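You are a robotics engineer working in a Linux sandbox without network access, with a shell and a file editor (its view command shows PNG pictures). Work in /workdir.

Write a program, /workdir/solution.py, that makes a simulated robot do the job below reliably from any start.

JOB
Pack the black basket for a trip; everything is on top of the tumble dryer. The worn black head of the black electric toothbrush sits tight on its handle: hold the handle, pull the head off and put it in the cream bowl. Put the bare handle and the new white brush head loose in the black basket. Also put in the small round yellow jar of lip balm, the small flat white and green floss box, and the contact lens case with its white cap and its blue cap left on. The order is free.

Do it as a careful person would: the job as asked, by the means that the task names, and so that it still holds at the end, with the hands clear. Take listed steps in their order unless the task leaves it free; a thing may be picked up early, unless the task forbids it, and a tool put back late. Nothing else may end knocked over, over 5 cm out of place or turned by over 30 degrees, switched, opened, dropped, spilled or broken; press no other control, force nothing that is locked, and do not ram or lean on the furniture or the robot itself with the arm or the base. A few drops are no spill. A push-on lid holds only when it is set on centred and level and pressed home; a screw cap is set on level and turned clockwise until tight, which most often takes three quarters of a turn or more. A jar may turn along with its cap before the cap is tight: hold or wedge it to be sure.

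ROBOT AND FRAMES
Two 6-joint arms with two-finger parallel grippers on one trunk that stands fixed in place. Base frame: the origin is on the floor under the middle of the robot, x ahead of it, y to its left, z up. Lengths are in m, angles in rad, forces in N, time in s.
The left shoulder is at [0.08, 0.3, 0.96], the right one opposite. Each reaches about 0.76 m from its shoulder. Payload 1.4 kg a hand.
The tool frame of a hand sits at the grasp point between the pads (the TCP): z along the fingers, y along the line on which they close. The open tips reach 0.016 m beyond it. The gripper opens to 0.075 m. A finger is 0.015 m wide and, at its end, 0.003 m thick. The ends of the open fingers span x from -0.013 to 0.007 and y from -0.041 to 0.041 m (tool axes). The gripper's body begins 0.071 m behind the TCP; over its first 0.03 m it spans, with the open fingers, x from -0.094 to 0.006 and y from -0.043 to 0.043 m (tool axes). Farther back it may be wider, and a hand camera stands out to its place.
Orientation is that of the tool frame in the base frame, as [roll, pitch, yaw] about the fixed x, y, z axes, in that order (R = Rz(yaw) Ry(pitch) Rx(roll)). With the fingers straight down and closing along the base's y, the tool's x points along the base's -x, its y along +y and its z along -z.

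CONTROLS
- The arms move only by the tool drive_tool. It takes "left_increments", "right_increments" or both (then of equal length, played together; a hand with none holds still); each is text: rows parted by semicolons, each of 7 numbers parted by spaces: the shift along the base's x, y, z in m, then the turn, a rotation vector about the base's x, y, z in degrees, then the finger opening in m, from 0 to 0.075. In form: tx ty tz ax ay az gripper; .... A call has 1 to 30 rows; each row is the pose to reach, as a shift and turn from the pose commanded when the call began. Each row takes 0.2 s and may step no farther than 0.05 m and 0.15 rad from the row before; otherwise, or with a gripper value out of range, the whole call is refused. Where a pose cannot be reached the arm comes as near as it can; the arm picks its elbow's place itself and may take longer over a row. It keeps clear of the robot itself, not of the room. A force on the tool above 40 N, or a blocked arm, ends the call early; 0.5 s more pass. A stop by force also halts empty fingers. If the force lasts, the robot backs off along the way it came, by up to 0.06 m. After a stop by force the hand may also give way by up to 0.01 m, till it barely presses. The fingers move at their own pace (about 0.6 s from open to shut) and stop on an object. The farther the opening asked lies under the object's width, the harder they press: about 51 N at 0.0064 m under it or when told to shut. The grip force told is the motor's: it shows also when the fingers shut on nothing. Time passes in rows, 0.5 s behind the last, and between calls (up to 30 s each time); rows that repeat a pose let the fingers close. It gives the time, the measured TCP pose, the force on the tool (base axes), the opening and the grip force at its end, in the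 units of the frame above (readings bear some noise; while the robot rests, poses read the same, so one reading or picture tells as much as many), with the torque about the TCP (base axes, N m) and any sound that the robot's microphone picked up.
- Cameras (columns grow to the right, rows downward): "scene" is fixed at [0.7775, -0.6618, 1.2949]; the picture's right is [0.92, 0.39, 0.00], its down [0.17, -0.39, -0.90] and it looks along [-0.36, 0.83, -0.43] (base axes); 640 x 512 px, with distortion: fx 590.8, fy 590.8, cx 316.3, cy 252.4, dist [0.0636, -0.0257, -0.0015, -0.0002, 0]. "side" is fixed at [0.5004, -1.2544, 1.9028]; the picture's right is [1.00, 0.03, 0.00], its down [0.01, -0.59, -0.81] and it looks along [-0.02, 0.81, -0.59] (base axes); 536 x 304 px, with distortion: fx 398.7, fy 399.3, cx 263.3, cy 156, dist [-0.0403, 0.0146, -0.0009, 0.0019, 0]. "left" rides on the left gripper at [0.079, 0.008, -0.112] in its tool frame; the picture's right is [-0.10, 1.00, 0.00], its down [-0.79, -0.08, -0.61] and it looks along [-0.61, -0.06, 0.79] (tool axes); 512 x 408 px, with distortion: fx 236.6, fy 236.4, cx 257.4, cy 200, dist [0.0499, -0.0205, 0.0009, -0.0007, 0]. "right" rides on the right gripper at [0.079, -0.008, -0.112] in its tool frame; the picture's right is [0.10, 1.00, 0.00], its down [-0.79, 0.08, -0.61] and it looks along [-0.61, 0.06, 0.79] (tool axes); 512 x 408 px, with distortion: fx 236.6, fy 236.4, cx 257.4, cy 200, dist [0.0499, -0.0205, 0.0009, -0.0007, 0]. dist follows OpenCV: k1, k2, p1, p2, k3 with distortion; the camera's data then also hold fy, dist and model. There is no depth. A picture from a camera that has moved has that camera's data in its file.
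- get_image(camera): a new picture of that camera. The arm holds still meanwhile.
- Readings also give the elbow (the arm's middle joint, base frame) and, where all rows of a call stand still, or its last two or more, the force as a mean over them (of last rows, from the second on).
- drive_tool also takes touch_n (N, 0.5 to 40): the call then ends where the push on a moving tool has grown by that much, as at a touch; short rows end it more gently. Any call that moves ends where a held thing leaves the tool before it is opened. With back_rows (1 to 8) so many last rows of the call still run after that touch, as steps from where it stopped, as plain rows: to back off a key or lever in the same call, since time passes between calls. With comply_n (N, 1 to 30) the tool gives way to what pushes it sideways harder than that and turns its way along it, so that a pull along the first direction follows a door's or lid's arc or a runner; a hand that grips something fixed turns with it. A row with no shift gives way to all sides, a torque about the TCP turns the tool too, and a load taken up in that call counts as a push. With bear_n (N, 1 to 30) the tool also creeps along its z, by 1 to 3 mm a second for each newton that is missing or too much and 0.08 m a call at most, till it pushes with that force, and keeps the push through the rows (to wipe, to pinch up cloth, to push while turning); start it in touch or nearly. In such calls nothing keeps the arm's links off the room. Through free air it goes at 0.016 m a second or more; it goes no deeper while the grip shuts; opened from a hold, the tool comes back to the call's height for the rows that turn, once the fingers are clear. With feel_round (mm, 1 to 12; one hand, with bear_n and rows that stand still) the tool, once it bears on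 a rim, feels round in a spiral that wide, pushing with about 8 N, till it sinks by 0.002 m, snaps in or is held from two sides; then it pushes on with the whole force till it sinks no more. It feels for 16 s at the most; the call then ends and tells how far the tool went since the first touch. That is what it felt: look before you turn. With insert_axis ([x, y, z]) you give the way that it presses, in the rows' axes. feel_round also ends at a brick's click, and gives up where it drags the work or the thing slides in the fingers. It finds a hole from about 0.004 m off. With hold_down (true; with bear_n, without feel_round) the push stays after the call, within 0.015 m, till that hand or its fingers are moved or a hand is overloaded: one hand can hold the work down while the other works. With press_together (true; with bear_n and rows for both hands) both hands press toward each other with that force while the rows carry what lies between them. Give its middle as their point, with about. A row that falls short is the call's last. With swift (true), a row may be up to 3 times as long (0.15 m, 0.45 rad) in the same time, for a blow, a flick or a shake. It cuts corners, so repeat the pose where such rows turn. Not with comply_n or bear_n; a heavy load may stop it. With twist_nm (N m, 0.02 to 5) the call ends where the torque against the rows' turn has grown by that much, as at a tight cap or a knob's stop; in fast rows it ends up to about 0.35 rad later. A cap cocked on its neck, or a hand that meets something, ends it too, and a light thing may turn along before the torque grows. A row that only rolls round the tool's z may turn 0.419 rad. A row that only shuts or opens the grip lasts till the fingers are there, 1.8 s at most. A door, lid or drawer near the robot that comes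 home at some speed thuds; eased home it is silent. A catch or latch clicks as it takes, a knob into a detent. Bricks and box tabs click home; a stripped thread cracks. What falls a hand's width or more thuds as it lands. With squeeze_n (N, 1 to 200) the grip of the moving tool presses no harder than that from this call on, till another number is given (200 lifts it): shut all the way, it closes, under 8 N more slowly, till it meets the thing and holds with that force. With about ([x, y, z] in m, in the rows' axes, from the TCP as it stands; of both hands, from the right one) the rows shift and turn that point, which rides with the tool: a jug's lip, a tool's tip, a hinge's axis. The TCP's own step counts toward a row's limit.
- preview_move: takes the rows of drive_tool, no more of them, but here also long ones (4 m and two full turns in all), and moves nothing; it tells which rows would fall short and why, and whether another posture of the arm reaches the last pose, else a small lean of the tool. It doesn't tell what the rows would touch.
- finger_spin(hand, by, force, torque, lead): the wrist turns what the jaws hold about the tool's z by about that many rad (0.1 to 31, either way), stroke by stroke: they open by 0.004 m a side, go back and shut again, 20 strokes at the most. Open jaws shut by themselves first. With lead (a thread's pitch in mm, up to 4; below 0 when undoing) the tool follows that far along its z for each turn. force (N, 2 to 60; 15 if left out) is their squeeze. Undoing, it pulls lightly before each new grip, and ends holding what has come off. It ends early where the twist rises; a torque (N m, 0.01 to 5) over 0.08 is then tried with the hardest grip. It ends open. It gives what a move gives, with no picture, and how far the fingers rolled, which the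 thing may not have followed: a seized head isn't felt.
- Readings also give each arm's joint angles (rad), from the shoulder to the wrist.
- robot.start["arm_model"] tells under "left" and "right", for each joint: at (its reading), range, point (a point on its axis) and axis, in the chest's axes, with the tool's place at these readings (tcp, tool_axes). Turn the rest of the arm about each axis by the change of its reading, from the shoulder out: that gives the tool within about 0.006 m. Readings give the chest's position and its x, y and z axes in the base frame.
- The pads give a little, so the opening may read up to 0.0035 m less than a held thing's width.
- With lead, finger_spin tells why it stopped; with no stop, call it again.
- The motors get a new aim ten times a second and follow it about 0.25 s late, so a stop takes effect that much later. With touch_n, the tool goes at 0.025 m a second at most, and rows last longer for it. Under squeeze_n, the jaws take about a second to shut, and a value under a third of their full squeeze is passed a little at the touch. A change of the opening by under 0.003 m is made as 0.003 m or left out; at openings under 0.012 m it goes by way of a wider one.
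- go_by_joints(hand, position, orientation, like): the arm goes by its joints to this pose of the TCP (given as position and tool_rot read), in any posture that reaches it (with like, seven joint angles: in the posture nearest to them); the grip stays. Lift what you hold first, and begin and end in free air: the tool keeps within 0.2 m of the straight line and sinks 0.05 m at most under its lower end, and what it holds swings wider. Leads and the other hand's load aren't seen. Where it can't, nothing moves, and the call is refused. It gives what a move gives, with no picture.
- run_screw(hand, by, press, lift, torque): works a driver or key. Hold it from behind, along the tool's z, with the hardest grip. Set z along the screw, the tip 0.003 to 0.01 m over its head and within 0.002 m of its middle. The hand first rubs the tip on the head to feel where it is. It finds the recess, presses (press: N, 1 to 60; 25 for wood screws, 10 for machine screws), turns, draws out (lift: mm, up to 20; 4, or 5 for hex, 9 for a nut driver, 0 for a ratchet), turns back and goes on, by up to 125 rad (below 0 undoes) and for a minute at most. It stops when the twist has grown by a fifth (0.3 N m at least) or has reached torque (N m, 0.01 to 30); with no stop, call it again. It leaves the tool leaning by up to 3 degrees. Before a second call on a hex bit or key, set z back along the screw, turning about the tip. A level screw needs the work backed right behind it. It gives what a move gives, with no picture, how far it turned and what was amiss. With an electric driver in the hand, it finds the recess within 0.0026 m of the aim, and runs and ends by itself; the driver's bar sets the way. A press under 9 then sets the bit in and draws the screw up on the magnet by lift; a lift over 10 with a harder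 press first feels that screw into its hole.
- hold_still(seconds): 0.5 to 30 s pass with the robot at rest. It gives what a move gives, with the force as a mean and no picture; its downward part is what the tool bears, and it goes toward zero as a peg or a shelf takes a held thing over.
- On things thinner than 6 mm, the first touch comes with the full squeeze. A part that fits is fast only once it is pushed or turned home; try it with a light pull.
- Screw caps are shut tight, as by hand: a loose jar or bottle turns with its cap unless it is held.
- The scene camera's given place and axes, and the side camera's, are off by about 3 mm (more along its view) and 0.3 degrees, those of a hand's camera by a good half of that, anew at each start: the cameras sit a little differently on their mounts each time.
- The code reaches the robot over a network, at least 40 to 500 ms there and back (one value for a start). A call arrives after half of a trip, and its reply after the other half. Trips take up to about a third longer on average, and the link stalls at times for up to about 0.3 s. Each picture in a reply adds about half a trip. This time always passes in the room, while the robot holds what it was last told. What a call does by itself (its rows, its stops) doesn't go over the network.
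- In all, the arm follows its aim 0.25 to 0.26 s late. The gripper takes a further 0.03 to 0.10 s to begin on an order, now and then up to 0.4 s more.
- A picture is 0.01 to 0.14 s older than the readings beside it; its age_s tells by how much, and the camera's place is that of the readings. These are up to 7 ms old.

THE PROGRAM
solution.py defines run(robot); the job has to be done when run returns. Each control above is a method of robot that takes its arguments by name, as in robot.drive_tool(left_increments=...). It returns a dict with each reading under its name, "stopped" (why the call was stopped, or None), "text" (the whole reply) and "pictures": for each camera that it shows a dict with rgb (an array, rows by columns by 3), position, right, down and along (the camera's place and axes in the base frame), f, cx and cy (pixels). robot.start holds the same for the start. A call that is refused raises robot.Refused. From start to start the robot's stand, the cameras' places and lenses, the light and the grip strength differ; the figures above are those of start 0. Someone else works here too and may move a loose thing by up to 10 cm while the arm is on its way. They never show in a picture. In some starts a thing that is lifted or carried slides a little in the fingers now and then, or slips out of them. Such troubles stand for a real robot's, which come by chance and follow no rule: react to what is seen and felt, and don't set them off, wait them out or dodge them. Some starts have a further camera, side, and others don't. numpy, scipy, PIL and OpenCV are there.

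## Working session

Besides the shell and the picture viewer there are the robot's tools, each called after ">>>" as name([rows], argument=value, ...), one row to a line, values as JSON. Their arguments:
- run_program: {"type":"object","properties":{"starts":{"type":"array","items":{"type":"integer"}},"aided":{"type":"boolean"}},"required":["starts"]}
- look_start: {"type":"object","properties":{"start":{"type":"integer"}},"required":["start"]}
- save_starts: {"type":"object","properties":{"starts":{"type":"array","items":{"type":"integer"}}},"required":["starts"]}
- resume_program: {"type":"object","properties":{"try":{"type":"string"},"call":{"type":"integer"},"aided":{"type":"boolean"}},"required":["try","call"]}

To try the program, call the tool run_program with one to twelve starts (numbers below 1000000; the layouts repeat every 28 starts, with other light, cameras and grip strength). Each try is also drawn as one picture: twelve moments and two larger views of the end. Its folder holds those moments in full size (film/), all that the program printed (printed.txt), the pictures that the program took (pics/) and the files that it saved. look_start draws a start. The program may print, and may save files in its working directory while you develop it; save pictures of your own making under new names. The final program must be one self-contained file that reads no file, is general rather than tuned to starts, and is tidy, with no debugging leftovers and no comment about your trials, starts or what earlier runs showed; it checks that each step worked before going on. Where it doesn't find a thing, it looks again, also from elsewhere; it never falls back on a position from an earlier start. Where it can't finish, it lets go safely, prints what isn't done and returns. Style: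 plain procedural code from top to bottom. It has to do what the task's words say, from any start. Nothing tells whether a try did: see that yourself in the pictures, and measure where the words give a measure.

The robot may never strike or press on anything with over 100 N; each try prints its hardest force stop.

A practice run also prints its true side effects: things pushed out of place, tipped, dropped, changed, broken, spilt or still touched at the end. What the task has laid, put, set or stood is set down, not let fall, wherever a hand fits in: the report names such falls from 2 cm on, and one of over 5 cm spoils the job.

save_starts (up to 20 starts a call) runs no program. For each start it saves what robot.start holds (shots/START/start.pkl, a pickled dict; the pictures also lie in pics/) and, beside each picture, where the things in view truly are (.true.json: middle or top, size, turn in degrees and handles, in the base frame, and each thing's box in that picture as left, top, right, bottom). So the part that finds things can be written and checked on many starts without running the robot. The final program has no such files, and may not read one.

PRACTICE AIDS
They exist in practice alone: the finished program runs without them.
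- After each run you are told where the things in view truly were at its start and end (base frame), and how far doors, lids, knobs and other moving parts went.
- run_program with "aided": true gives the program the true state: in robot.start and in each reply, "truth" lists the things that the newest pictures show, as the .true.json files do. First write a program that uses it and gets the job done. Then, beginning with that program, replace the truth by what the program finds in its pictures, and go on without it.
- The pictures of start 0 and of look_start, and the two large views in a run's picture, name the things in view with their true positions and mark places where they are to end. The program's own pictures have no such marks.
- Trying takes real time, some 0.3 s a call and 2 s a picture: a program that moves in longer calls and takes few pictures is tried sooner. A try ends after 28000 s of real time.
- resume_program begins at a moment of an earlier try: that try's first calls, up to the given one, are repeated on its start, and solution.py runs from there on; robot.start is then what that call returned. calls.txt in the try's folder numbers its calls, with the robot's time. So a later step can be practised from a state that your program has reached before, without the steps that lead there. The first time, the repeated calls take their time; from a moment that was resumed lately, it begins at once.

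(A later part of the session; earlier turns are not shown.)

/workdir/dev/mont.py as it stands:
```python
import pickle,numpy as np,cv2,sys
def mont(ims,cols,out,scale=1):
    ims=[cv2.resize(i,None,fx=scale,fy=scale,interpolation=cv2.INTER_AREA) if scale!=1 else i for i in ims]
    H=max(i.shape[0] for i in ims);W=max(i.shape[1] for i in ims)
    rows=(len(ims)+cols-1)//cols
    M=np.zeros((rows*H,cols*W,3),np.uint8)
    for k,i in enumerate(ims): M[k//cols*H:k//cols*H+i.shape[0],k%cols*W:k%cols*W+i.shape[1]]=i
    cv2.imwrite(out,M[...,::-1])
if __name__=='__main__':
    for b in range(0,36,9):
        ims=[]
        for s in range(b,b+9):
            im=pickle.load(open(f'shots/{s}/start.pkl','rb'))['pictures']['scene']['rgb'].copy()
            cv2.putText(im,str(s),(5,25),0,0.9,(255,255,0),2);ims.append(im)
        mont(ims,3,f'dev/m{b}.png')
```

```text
truly, parts that move: tumble dryer water tank slides from 0 (shut) to 200 (open) mm: 0 at the start, 0 to 0 on the way, 0 at the end; tumble dryer start button slides from 0 (shut) to 2 (open) mm: -0 at the start, -0 to -0 on the way, -0 at the end; washing machine start button slides from 0 (shut) to 2 (open) mm: -0 at the start, -0 to -0 on the way, -0 at the end; tumble dryer power button slides from 0 (shut) to 2 (open) mm: -0 at the start, -0 to -0 on the way, -0 at the end; tumble dryer program dial turns from 0 (shut) to 315 (open) degrees: 0 at the start, 0 to 0 on the way, 0 at the end; toothbrush power button slides from 0 (shut) to 3 (open) mm: -0 at the start, -0 to -0 on the way, -0 at the end; washing machine program dial turns from 0 (shut) to 315 (open) degrees: 0 at the start, 0 to 0 on the way, 0 at the end

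start 111: the program ran to its end; ended at 326 s after 209 calls; force stops 0; side effects: none; picture: runs/038_start111/film.png
truly, at the start (base frame, m): electric toothbrush middle [0.506, 0.22, 0.866], turned -90.0 degrees; black brush basket top [0.48, 0.08, 0.853], turned 0.0 degrees; lip balm jar middle [0.54, -0.03, 0.863], turned -90.0 degrees; sealed floss box middle [0.47, 0.32, 0.858], turned -90.0 degrees; contact lens case middle [0.45, -0.04, 0.856], turned 0.0 degrees; new brush head middle [0.519, -0.131, 0.856], turned 0.0 degrees; worn brush head middle [0.389, 0.22, 0.865], turned -90.0 degrees; tumble dryer water tank middle [0.378, 0.308, 0.768], slid to 0.0 (shut 0.0, open 0.2); lather bowl middle [0.6, 0.32, 0.873], turned -90.0 degrees; tumble dryer start button middle [0.304, -0.135, 0.76], slid to -0.0 (shut 0.0, open 0.002); tumble dryer program dial middle [0.296, 0.125, 0.776], turned to 0.0 degrees (shut 0.0, open 315.0); black brush basket middle [0.48, 0.08, 0.895], turned 0.0 degrees; white lens case cap middle [0.434, -0.04, 0.86], turned 0.0 degrees; blue lens case cap middle [0.466, -0.04, 0.86], turned 0.0 degrees; blue hand towel middle [0.581, 0.585, 0.858], its own corners [[0.428, 0.484, 0.855], [0.728, 0.484, 0.854], [0.729, 0.492, 0.863], [0.431, 0.493, 0.864]], 58% lying open; tooth mug middle [0.7, -0.1, 0.898], turned -90.0 degrees
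truly, at the end (base frame, m): electric toothbrush middle [0.481, 0.08, 0.891], turned 136.0 degrees; black brush basket top [0.479, 0.082, 0.853], turned -1.0 degrees; lip balm jar middle [0.519, 0.087, 0.867], turned -89.0 degrees; new brush head middle [0.448, 0.116, 0.869], turned 163.0 degrees; tumble dryer water tank middle [0.378, 0.308, 0.768], slid to 0.0 (shut 0.0, open 0.2); lather bowl middle [0.6, 0.32, 0.873], turned -90.0 degrees; worn brush head middle [0.612, 0.31, 0.881], turned 160.0 degrees; tumble dryer program dial middle [0.296, 0.125, 0.776], turned to 0.0 degrees (shut 0.0, open 315.0); black brush basket middle [0.479, 0.082, 0.895], turned -1.0 degrees; blue lens case cap middle [0.486, 0.096, 0.864], turned 86.0 degrees; tumble dryer start button middle [0.304, -0.135, 0.76], slid to -0.0 (shut 0.0, open 0.002); white lens case cap middle [0.484, 0.064, 0.864], turned 86.0 degrees; blue hand towel middle [0.581, 0.585, 0.858], its own corners [[0.428, 0.484, 0.855], [0.728, 0.484, 0.854], [0.729, 0.492, 0.863], [0.431, 0.493, 0.864]], 58% lying open
truly, parts that move: tumble dryer water tank slides from 0 (shut) to 200 (open) mm: 0 at the start, 0 to 0 on the way, 0 at the end; tumble dryer start button slides from 0 (shut) to 2 (open) mm: -0 at the start, -0 to -0 on the way, -0 at the end; tumble dryer program dial turns from 0 (shut) to 315 (open) degrees: 0 at the start, 0 to 0 on the way, 0 at the end; tumble dryer power button slides from 0 (shut) to 2 (open) mm: -0 at the start, -0 to -0 on the way, -0 at the end; tumble dryer door turns from 0 (shut) to 130 (open) degrees: 0 at the start, 0 to 0 on the way, 0 at the end; toothbrush power button slides from 0 (shut) to 3 (open) mm: -0 at the start, -0 to -0 on the way, -0 at the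 end

start 112: the program ran to its end; ended at 366 s after 197 calls; force stops 0; side effects: none; picture: runs/038_start112/film.png
truly, at the start (base frame, m): electric toothbrush middle [0.556, 0.12, 0.866], turned -90.0 degrees; black brush basket top [0.53, -0.02, 0.853], turned 0.0 degrees; lip balm jar middle [0.59, -0.13, 0.863], turned -90.0 degrees; sealed floss box middle [0.52, 0.22, 0.858], turned -90.0 degrees; contact lens case middle [0.5, -0.14, 0.856], turned 0.0 degrees; new brush head middle [0.569, -0.231, 0.856], turned 0.0 degrees; tumble dryer start button middle [0.354, -0.235, 0.76], slid to -0.0 (shut 0.0, open 0.002); tumble dryer water tank middle [0.428, 0.208, 0.768], slid to 0.0 (shut 0.0, open 0.2); washing machine start button middle [0.374, 0.395, 0.76], slid to -0.0 (shut 0.0, open 0.002); white lens case cap middle [0.484, -0.14, 0.86], turned 0.0 degrees; worn brush head middle [0.439, 0.12, 0.865], turned -90.0 degrees; blue lens case cap middle [0.516, -0.14, 0.86], turned 0.0 degrees; tumble dryer power button middle [0.354, -0.13, 0.76], slid to -0.0 (shut 0.0, open 0.002); washing machine power button middle [0.374, 0.5, 0.76], slid to -0.0 (shut 0.0, open 0.002); lather bowl middle [0.65, 0.22, 0.873], turned -90.0 degrees; tumble dryer program dial middle [0.346, 0.025, 0.776], turned to 0.0 degrees (shut 0.0, open 315.0)
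truly, at the end (base frame, m): electric toothbrush middle [0.53, -0.033, 0.884], turned 82.0 degrees; black brush basket top [0.53, -0.021, 0.853], turned 1.0 degrees; lip balm jar middle [0.586, -0.007, 0.867], turned -68.0 degrees; sealed floss box middle [0.5, -0.033, 0.862], turned -176.0 degrees; new brush head middle [0.504, 0.009, 0.87], turned -88.0 degrees; tumble dryer start button middle [0.354, -0.235, 0.76], slid to -0.0 (shut 0.0, open 0.002); tumble dryer water tank middle [0.428, 0.208, 0.768], slid to 0.0 (shut 0.0, open 0.2); tumble dryer power button middle [0.354, -0.13, 0.76], slid to -0.0 (shut 0.0, open 0.002); blue hand towel middle [0.631, 0.485, 0.858], its own corners [[0.478, 0.384, 0.855], [0.778, 0.384, 0.854], [0.779, 0.392, 0.863], [0.481, 0.393, 0.864]], 58% lying open; washing machine program dial middle [0.366, 0.655, 0.776], turned to 0.0 degrees (shut 0.0, open 315.0); lather bowl middle [0.65, 0.22, 0.873], turned -90.0 degrees; worn brush head middle [0.661, 0.216, 0.882], turned 108.0 degrees; black brush basket middle [0.53, -0.021, 0.895], turned 1.0 degrees; white lens case cap middle [0.543, -0.032, 0.864], turned 85.0 degrees; tumble dryer program dial middle [0.346, 0.025, 0.776], turned to 0.0 degrees (shut 0.0, open 315.0); blue lens case cap middle [0.546, -0.001, 0.864], turned 85.0 degrees
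truly, parts that move: tumble dryer start button slides from 0 (shut) to 2 (open) mm: -0 at the start, -0 to -0 on the way, -0 at the end; tumble dryer water tank slides from 0 (shut) to 200 (open) mm: 0 at the start, 0 to 0 on the way, 0 at the end; washing machine start button slides from 0 (shut) to 2 (open) mm: -0 at the start, -0 to -0 on the way, -0 at the end; tumble dryer power button slides from 0 (shut) to 2 (open) mm: -0 at the start, -0 to -0 on the way, -0 at the end; washing machine power button slides from 0 (shut) to 2 (open) mm: -0 at the start, -0 to -0 on the way, -0 at the end; tumble dryer program dial turns from 0 (shut) to 315 (open) degrees: 0 at the start, 0 to 0 on the way, 0 at the end; washing machine program dial turns from 0 (shut) to 315 (open) degrees: 0 at the start, 0 to 0 on the way, 0 at the end; tumble dryer door turns from 0 (shut) to 130 (open) degrees: 0 at the start, 0 to 0 on the way, 0 at the end

start 113: the program ran to its end; ended at 326 s after 200 calls; force stops 0; side effects: none; picture: runs/038_start113/film.png
truly, at the start (base frame, m): electric toothbrush middle [0.506, 0.22, 0.866], turned -90.0 degrees; black brush basket top [0.48, 0.08, 0.853], turned 0.0 degrees; lip balm jar middle [0.54, -0.03, 0.863], turned -90.0 degrees; sealed floss box middle [0.47, 0.32, 0.858], turned -90.0 degrees; contact lens case middle [0.45, -0.04, 0.856], turned 0.0 degrees; new brush head middle [0.519, -0.131, 0.856], turned 0.0 degrees; worn brush head middle [0.389, 0.22, 0.865], turned -90.0 degrees; tumble dryer water tank middle [0.378, 0.308, 0.768], slid to 0.0 (shut 0.0, open 0.2); lather bowl middle [0.6, 0.32, 0.873], turned -90.0 degrees; tumble dryer program dial middle [0.296, 0.125, 0.776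], turned to 0.0 degrees (shut 0.0, open 315.0); black brush basket middle [0.48, 0.08, 0.895], turned 0.0 degrees; washing machine start button middle [0.324, 0.495, 0.76], slid to -0.0 (shut 0.0, open 0.002); white lens case cap middle [0.434, -0.04, 0.86], turned 0.0 degrees; blue lens case cap middle [0.466, -0.04, 0.86], turned 0.0 degrees; blue hand towel middle [0.581, 0.585, 0.858], its own corners [[0.428, 0.484, 0.855], [0.728, 0.484, 0.854], [0.729, 0.492, 0.863], [0.431, 0.493, 0.864]], 58% lying open; tooth mug middle [0.7, -0.1, 0.898], turned -90.0 degrees
truly, at the end (base frame, m): electric toothbrush middle [0.476, 0.09, 0.89], turned 125.0 degrees; black brush basket top [0.479, 0.079, 0.853], turned 0.0 degrees; lip balm jar middle [0.528, 0.092, 0.867], turned -78.0 degrees; sealed floss box middle [0.443, 0.073, 0.862], turned -177.0 degrees; new brush head middle [0.457, 0.112, 0.87], turned -108.0 degrees; tumble dryer water tank middle [0.378, 0.308, 0.768], slid to 0.0 (shut 0.0, open 0.2); worn brush head middle [0.596, 0.323, 0.882], turned -69.0 degrees; lather bowl middle [0.6, 0.32, 0.873], turned -90.0 degrees; tumble dryer start button middle [0.304, -0.135, 0.76], slid to -0.0 (shut 0.0, open 0.002); tumble dryer program dial middle [0.296, 0.125, 0.776], turned to 0.0 degrees (shut 0.0, open 315.0); blue lens case cap middle [0.491, 0.097, 0.864], turned 84.0 degrees; black brush basket middle [0.479, 0.079, 0.895], turned 0.0 degrees; white lens case cap middle [0.488, 0.065, 0.864], turned 84.0 degrees; blue hand towel middle [0.581, 0.585, 0.858], its own corners [[0.428, 0.484, 0.855], [0.728, 0.484, 0.854], [0.729, 0.492, 0.863], [0.431, 0.493, 0.864]], 58% lying open
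truly, parts that move: tumble dryer water tank slides from 0 (shut) to 200 (open) mm: 0 at the start, 0 to 0 on the way, 0 at the end; tumble dryer program dial turns from 0 (shut) to 315 (open) degrees: 0 at the start, 0 to 0 on the way, 0 at the end; washing machine start button slides from 0 (shut) to 2 (open) mm: -0 at the start, -0 to -0 on the way, -0 at the end; tumble dryer power button slides from 0 (shut) to 2 (open) mm: -0 at the start, -0 to -0 on the way, -0 at the end; toothbrush power button slides from 0 (shut) to 3 (open) mm: -0 at the start, -0 to -0 on the way, -0 at the end; tumble dryer start button slides from 0 (shut) to 2 (open) mm: -0 at the start, -0 to -0 on the way, -0 at the end

start 114: the program ran to its end; ended at 325 s after 201 calls; force stops 0; side effects: none; picture: runs/038_start114/film.png
truly, at the start (base frame, m): electric toothbrush middle [0.506, 0.17, 0.866], turned -90.0 degrees; black brush basket top [0.48, 0.03, 0.853], turned 0.0 degrees; lip balm jar middle [0.54, -0.08, 0.863], turned -90.0 degrees; sealed floss box middle [0.47, 0.27, 0.858], turned -90.0 degrees; contact lens case middle [0.45, -0.09, 0.856], turned 0.0 degrees; new brush head middle [0.519, -0.181, 0.856], turned 0.0 degrees; tumble dryer water tank middle [0.378, 0.258, 0.768], slid to 0.0 (shut 0.0, open 0.2); worn brush head middle [0.389, 0.17, 0.865], turned -90.0 degrees; tumble dryer start button middle [0.304, -0.185, 0.76], slid to -0.0 (shut 0.0, open 0.002); washing machine start button middle [0.324, 0.445, 0.76], slid to -0.0 (shut 0.0, open 0.002); lather bowl middle [0.6, 0.27, 0.873], turned -90.0 degrees; white lens case cap middle [0.434, -0.09, 0.86], turned 0.0 degrees; blue lens case cap middle [0.466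, -0.09, 0.86], turned 0.0 degrees; tumble dryer program dial middle [0.296, 0.075, 0.776], turned to 0.0 degrees (shut 0.0, open 315.0); black brush basket middle [0.48, 0.03, 0.895], turned 0.0 degrees; blue hand towel middle [0.581, 0.535, 0.858], its own corners [[0.428, 0.434, 0.855], [0.728, 0.434, 0.854], [0.729, 0.442, 0.863], [0.431, 0.443, 0.864]], 58% lying open
truly, at the end (base frame, m): electric toothbrush middle [0.485, 0.021, 0.884], turned 82.0 degrees; black brush basket top [0.48, 0.03, 0.853], turned 0.0 degrees; lip balm jar middle [0.522, 0.051, 0.867], turned -84.0 degrees; sealed floss box middle [0.445, 0.024, 0.862], turned 179.0 degrees; new brush head middle [0.457, 0.063, 0.872], turned -105.0 degrees; tumble dryer water tank middle [0.378, 0.258, 0.768], slid to 0.0 (shut 0.0, open 0.2); tumble dryer start button middle [0.304, -0.185, 0.76], slid to -0.0 (shut 0.0, open 0.002); lather bowl middle [0.6, 0.27, 0.873], turned -90.0 degrees; worn brush head middle [0.611, 0.27, 0.88], turned -160.0 degrees; blue hand towel middle [0.581, 0.535, 0.858], its own corners [[0.428, 0.434, 0.855], [0.728, 0.434, 0.854], [0.729, 0.442, 0.863], [0.431, 0.443, 0.864]], 58% lying open; tumble dryer program dial middle [0.296, 0.075, 0.776], turned to 0.0 degrees (shut 0.0, open 315.0); blue lens case cap middle [0.483, 0.046, 0.864], turned 90.0 degrees; tumble dryer power button middle [0.304, -0.08, 0.76], slid to -0.0 (shut 0.0, open 0.002); black brush basket middle [0.48, 0.03, 0.895], turned 0.0 degrees; white lens case cap middle [0.483, 0.014, 0.864], turned 90.0 degrees; washing machine program dial middle [0.316, 0.705, 0.776], turned to 0.0 degrees (shut 0.0, open 315.0)
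truly, parts that move: tumble dryer water tank slides from 0 (shut) to 200 (open) mm: 0 at the start, 0 to 0 on the way, 0 at the end; tumble dryer start button slides from 0 (shut) to 2 (open) mm: -0 at the start, -0 to -0 on the way, -0 at the end; washing machine start button slides from 0 (shut) to 2 (open) mm: -0 at the start, -0 to -0 on the way, -0 at the end; tumble dryer program dial turns from 0 (shut) to 315 (open) degrees: 0 at the start, 0 to 0 on the way, 0 at the end; washing machine program dial turns from 0 (shut) to 315 (open) degrees: 0 at the start, 0 to 0 on the way, 0 at the end; toothbrush power button slides from 0 (shut) to 3 (open) mm: -0 at the start, -0 to -0 on the way, -0 at the end; tumble dryer door turns from 0 (shut) to 130 (open) degrees: 0 at the start, 0 to 0 on the way, 0 at the end; tumble dryer power button slides from 0 (shut) to 2 (open) mm: -0 at the start, -0 to -0 on the way, -0 at the end

start 115: the program ran to its end; ended at 391 s after 210 calls; force stops 0; side effects: none; picture: runs/038_start115/film.png
truly, at the start (base frame, m): electric toothbrush middle [0.556, 0.12, 0.866], turned -90.0 degrees; black brush basket top [0.53, -0.02, 0.853], turned 0.0 degrees; lip balm jar middle [0.59, -0.13, 0.863], turned -90.0 degrees; sealed floss box middle [0.52, 0.22, 0.858], turned -90.0 degrees; contact lens case middle [0.5, -0.14, 0.856], turned 0.0 degrees; new brush head middle [0.569, -0.231, 0.856], turned 0.0 degrees; tumble dryer start button middle [0.354, -0.235, 0.76], slid to -0.0 (shut 0.0, open 0.002); tumble dryer water tank middle [0.428, 0.208, 0.768], slid to 0.0 (shut 0.0, open 0.2); washing machine start button middle [0.374, 0.395, 0.76], slid to -0.0 (shut 0.0, open 0.002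); white lens case cap middle [0.484, -0.14, 0.86], turned 0.0 degrees; worn brush head middle [0.439, 0.12, 0.865], turned -90.0 degrees; blue lens case cap middle [0.516, -0.14, 0.86], turned 0.0 degrees; tumble dryer power button middle [0.354, -0.13, 0.76], slid to -0.0 (shut 0.0, open 0.002); washing machine power button middle [0.374, 0.5, 0.76], slid to -0.0 (shut 0.0, open 0.002); lather bowl middle [0.65, 0.22, 0.873], turned -90.0 degrees; tumble dryer program dial middle [0.346, 0.025, 0.776], turned to 0.0 degrees (shut 0.0, open 315.0)
truly, at the end (base frame, m): electric toothbrush middle [0.539, -0.041, 0.884], turned -94.0 degrees; black brush basket top [0.53, -0.022, 0.853], turned 1.0 degrees; lip balm jar middle [0.58, -0.012, 0.867], turned -68.0 degrees; new brush head middle [0.507, -0.003, 0.877], turned -68.0 degrees; tumble dryer start button middle [0.354, -0.235, 0.76], slid to -0.0 (shut 0.0, open 0.002); tumble dryer water tank middle [0.428, 0.208, 0.768], slid to 0.0 (shut 0.0, open 0.2); tumble dryer power button middle [0.354, -0.13, 0.76], slid to -0.0 (shut 0.0, open 0.002); blue hand towel middle [0.631, 0.485, 0.858], its own corners [[0.478, 0.384, 0.855], [0.778, 0.384, 0.854], [0.779, 0.392, 0.863], [0.481, 0.393, 0.864]], 58% lying open; worn brush head middle [0.659, 0.233, 0.882], turned -144.0 degrees; lather bowl middle [0.65, 0.221, 0.873], turned -92.0 degrees; black brush basket middle [0.53, -0.022, 0.895], turned 1.0 degrees; white lens case cap middle [0.542, -0.036, 0.864], turned 89.0 degrees; blue lens case cap middle [0.542, -0.004, 0.864], turned 89.0 degrees
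truly, parts that move: tumble dryer start button slides from 0 (shut) to 2 (open) mm: -0 at the start, -0 to -0 on the way, -0 at the end; tumble dryer water tank slides from 0 (shut) to 200 (open) mm: 0 at the start, 0 to 0 on the way, 0 at the end; washing machine start button slides from 0 (shut) to 2 (open) mm: -0 at the start, -0 to -0 on the way, -0 at the end; tumble dryer power button slides from 0 (shut) to 2 (open) mm: -0 at the start, -0 to -0 on the way, -0 at the end; washing machine power button slides from 0 (shut) to 2 (open) mm: -0 at the start, -0 to -0 on the way, -0 at the end; tumble dryer program dial turns from 0 (shut) to 315 (open) degrees: 0 at the start, 0 to 0 on the way, 0 at the end; tumble dryer door turns from 0 (shut) to 130 (open) degrees: 0 at the start, 0 to 0 on the way, 0 at the end; toothbrush power button slides from 0 (shut) to 3 (open) mm: -0 at the start, -0 to -0 on the way, -0 at the end
```

```bash
cd /workdir && ls runs/038_start106 runs/038_start106/film runs/038_start106/pics | head -120; cat runs/038_start106/printed.txt; tail -n 110 runs/038_start106/calls.txt | cut -c1-220
```

```text
runs/038_start106:
calls.txt
film
film.png
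pics
printed.txt
solution.py

runs/038_start106/film:
00_0s.png
01_25s.png
02_53s.png
03_73s.png
04_96s.png
05_124s.png
06_156s.png
07_197s.png
08_244s.png
09_287s.png
10_358s.png
11_429s.png

runs/038_start106/pics:
000_left.json
000_left.png
000_right.json
000_right.png
000_scene.json
000_scene.png
000_side.json
000_side.png
003_left.json
003_left.png
006_left.json
006_left.png
008_left.json
008_left.png
012_right.json
012_right.png
015_right.json
015_right.png
017_right.json
017_right.png
021_left.json
021_left.png
031_left.json
031_left.png
049_right.json
049_right.png
059_right.json
059_right.png
076_right.json
076_right.png
085_right.json
085_right.png
103_right.json
103_right.png
111_right.json
111_right.png
128_left.json
128_left.png
160_left.json
160_left.png
177_left.json
177_left.png
179_left.json
179_left.png
208_right.json
208_right.png
210_right.json
210_right.png
213_right.json
213_right.png
215_right.json
215_right.png
226_right.json
226_right.png
234_right.json
234_right.png
243_right.json
243_right.png
258_left.json
258_left.png
261_left.json
261_left.png
263_left.json
263_left.png
265_left.json
265_left.png
267_left.json
267_left.png
269_left.json
269_left.png
271_left.json
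271_left.png
273_left.json
273_left.png
276_left.json
276_left.png
279_right.json
279_right.png
281_right.json
281_right.png
283_right.json
283_right.png
285_right.json
285_right.png
287_right.json
287_right.png
290_right.json
290_right.png
292_right.json
292_right.png
294_left.json
294_left.png
296_left.json
296_left.png
298_left.json
298_left.png
301_right.json
Not done: the handle is not known to be in the basket.
157 250.8 s drive_tool
158 251.8 s drive_tool
159 252.9 s drive_tool
160 253.7 s drive_tool
161 254.7 s drive_tool
162 258.1 s drive_tool
163 263.9 s drive_tool
164 266.1 s drive_tool
165 267.3 s drive_tool
166 268.0 s drive_tool
167 269.0 s drive_tool
168 269.8 s drive_tool
169 271.0 s drive_tool
170 272.0 s drive_tool
171 273.2 s drive_tool
172 274.0 s drive_tool
173 274.8 s drive_tool
174 275.9 s drive_tool
175 276.0 s get_image
176 282.9 s drive_tool
177 282.9 s get_image
178 286.5 s drive_tool
179 286.6 s get_image
180 291.4 s drive_tool
181 291.5 s get_image
182 293.4 s drive_tool
183 294.4 s drive_tool
184 295.4 s drive_tool
185 296.7 s drive_tool
186 297.9 s drive_tool
187 298.9 s drive_tool
188 300.3 s drive_tool
189 301.8 s drive_tool
190 304.4 s drive_tool
191 304.5 s get_image
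192 306.1 s drive_tool
193 307.1 s drive_tool
194 308.5 s drive_tool
195 309.7 s drive_tool
196 311.1 s drive_tool
197 312.4 s drive_tool
198 315.4 s drive_tool
199 315.5 s get_image
200 317.1 s drive_tool
201 318.3 s drive_tool
202 319.7 s drive_tool
203 320.9 s drive_tool
204 322.2 s drive_tool
205 323.4 s drive_tool
206 326.4 s drive_tool
207 326.4 s get_image
208 328.0 s drive_tool
209 329.0 s drive_tool
210 330.3 s drive_tool
211 331.5 s drive_tool
212 332.9 s drive_tool
213 333.9 s drive_tool
214 338.2 s drive_tool
215 340.2 s drive_tool
216 342.0 s drive_tool
217 343.4 s drive_tool
218 345.1 s drive_tool
219 349.8 s drive_tool
220 353.8 s drive_tool
221 353.9 s get_image
222 358.2 s drive_tool
223 358.3 s get_image
224 361.2 s drive_tool
225 361.2 s get_image
226 363.8 s drive_tool
227 363.9 s get_image
228 366.8 s drive_tool
229 366.8 s get_image
230 369.9 s drive_tool
231 369.9 s get_image
232 373.2 s drive_tool
233 373.3 s get_image
234 376.5 s drive_tool
235 376.6 s get_image
236 379.9 s drive_tool
237 380.0 s get_image
238 383.6 s drive_tool
239 385.6 s drive_tool
240 385.6 s get_image
241 388.2 s drive_tool
242 388.3 s get_image
243 391.4 s drive_tool
244 391.4 s get_image
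245 394.5 s drive_tool
246 394.6 s get_image
247 398.1 s drive_tool
248 398.1 s get_image
249 401.4 s drive_tool
250 401.5 s get_image
251 404.9 s drive_tool
252 404.9 s get_image
253 407.6 s drive_tool
254 407.6 s get_image
255 410.2 s drive_tool
256 410.2 s get_image
257 413.4 s drive_tool
258 413.5 s get_image
259 416.8 s drive_tool
260 419.4 s drive_tool
261 419.4 s get_image
262 422.1 s drive_tool
263 422.1 s get_image
264 425.3 s drive_tool
265 425.3 s get_image
266 428.5 s drive_tool
```

View /workdir/runs/038_start106/film.png

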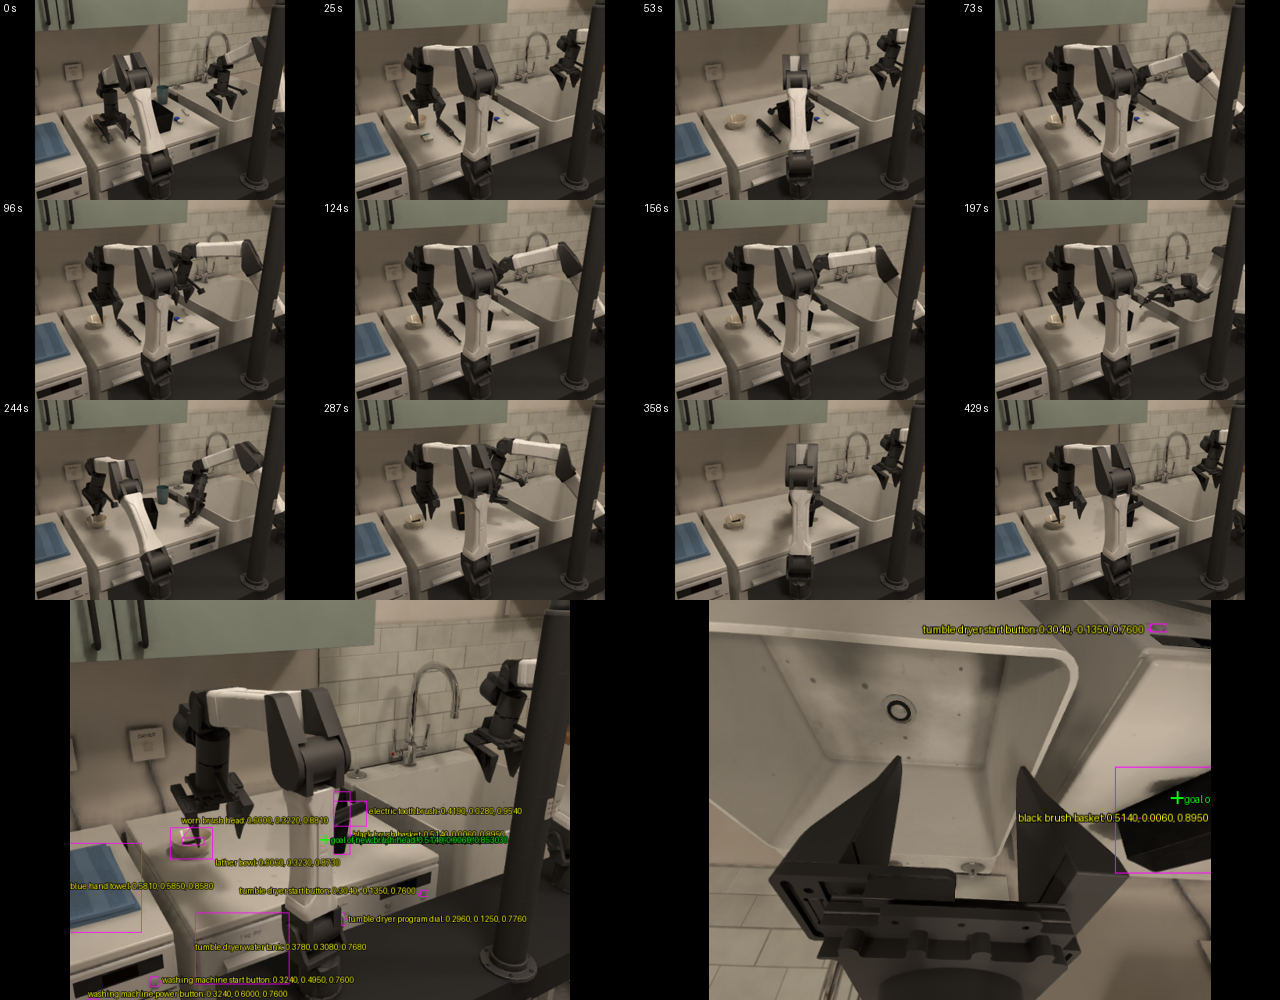

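View /workdir/runs/038_start108/film.png

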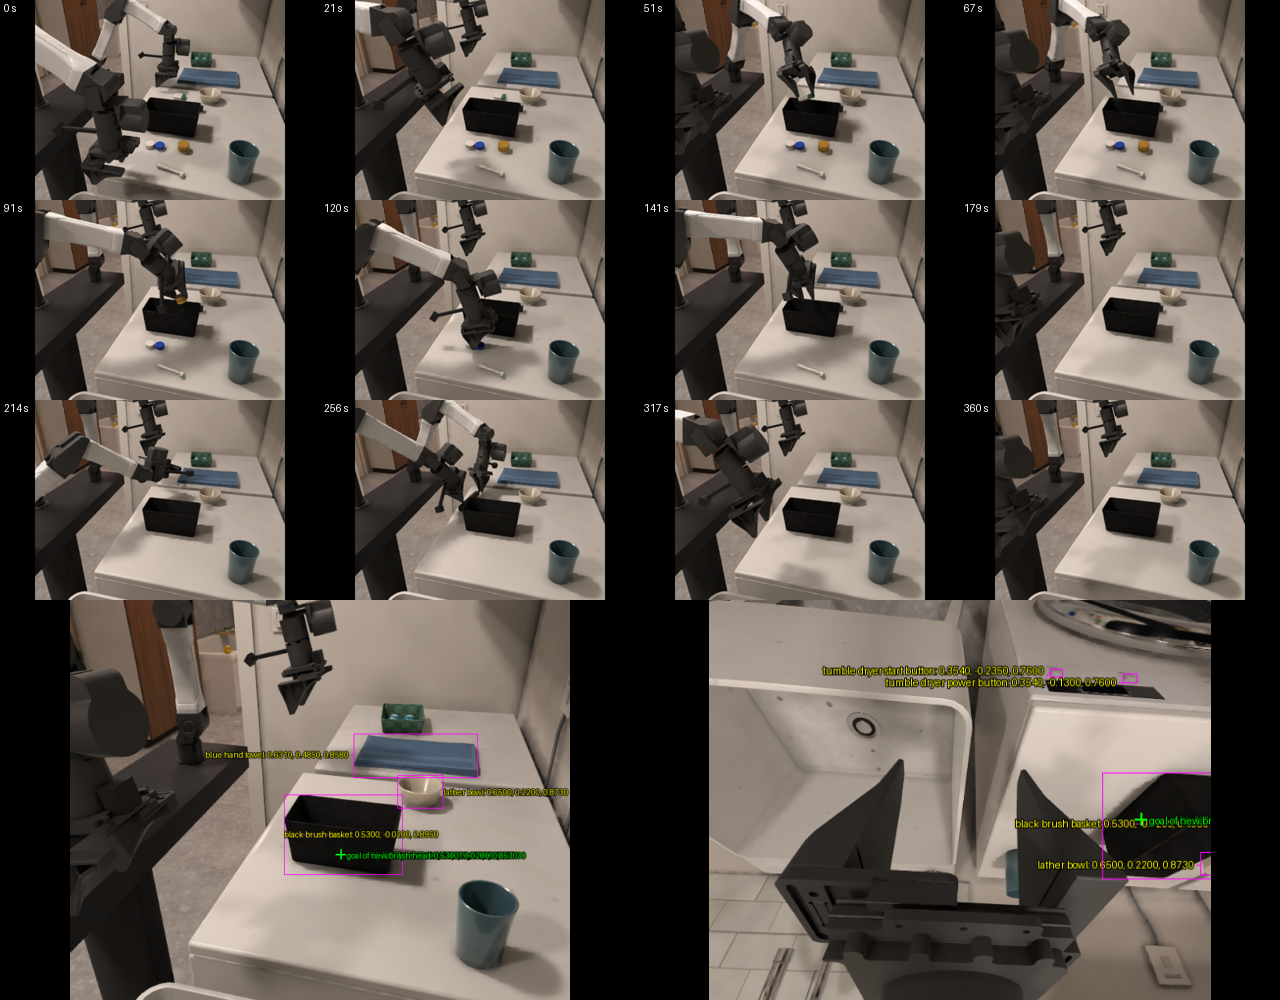

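```bash
cd /workdir && cat dev/fin2.py; ls runs/038_start106/pics/*.png | xargs -n1 basename | cat -n | sed -n 18,36p; ls runs/038_start108/pics/*.png | xargs -n1 basename | cat -n | sed -n 16,50p; sed -n 120,175p runs/038_start108/calls.txt | paste - - -
```

```text
import sys,glob,cv2,numpy as np
from mont import mont
ims=[]
run=sys.argv[1]
fs=sorted(glob.glob(f'/workdir/runs/{run}/pics/*.png'))
for i in sys.argv[2:]:
    f=fs[int(i)]
    im=cv2.imread(f)[...,::-1];im=(255*(im/255.)**0.5).astype(np.uint8).copy()
    cv2.putText(im,run+' '+f.split('/')[-1][:-4],(4,16),0,.5,(255,255,0),1);ims.append(im)
mont(ims,3,'/workdir/dev/v.png')
    18	111_right.png
    19	128_left.png
    20	160_left.png
    21	177_left.png
    22	179_left.png
    23	208_right.png
    24	210_right.png
    25	213_right.png
    26	215_right.png
    27	226_right.png
    28	234_right.png
    29	243_right.png
    30	258_left.png
    31	261_left.png
    32	263_left.png
    33	265_left.png
    34	267_left.png
    35	269_left.png
    36	271_left.png
    16	064_right.png
    17	081_right.png
    18	090_right.png
    19	106_right.png
    20	115_right.png
    21	132_left.png
    22	166_left.png
    23	187_left.png
    24	189_left.png
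    25	191_left.png
    26	194_left.png
    27	196_left.png
    28	198_left.png
    29	200_left.png
    30	203_left.png
    31	205_left.png
    32	208_right.png
    33	210_right.png
    34	213_right.png
    35	215_right.png
    36	217_right.png
    37	219_right.png
    38	221_right.png
    39	224_left.png
    40	226_left.png
    41	228_left.png
    42	231_right.png
    43	233_right.png
    44	236_right.png
120 208.5 s drive_tool	121 209.8 s drive_tool	122 211.5 s drive_tool
123 214.5 s drive_tool	124 224.2 s drive_tool	125 226.7 s drive_tool
126 227.8 s drive_tool	127 228.8 s drive_tool	128 229.9 s drive_tool
129 230.8 s drive_tool	130 232.1 s drive_tool	131 233.0 s drive_tool
132 234.1 s drive_tool	133 235.1 s drive_tool	134 236.0 s drive_tool
135 237.3 s drive_tool	136 241.9 s drive_tool	137 242.1 s get_image
138 243.8 s drive_tool	139 244.9 s drive_tool	140 246.0 s drive_tool
141 246.9 s drive_tool	142 248.3 s drive_tool	143 249.4 s drive_tool
144 250.9 s drive_tool	145 252.4 s drive_tool	146 254.0 s drive_tool
147 255.8 s drive_tool	148 257.9 s drive_tool	149 259.3 s drive_tool
150 261.0 s drive_tool	151 262.7 s drive_tool	152 264.4 s drive_tool
153 270.1 s drive_tool	154 271.2 s drive_tool	155 272.9 s drive_tool
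156 273.2 s get_image	157 278.2 s drive_tool	158 278.4 s get_image
159 281.2 s drive_tool	160 281.4 s get_image	161 284.4 s drive_tool
162 284.6 s get_image	163 287.9 s drive_tool	164 288.1 s get_image
165 291.4 s drive_tool	166 291.7 s get_image	167 295.2 s drive_tool
168 295.4 s get_image	169 299.5 s drive_tool	170 299.7 s get_image
171 303.2 s drive_tool	172 303.4 s get_image	173 307.4 s drive_tool
174 309.6 s drive_tool	175 309.8 s get_image	
```

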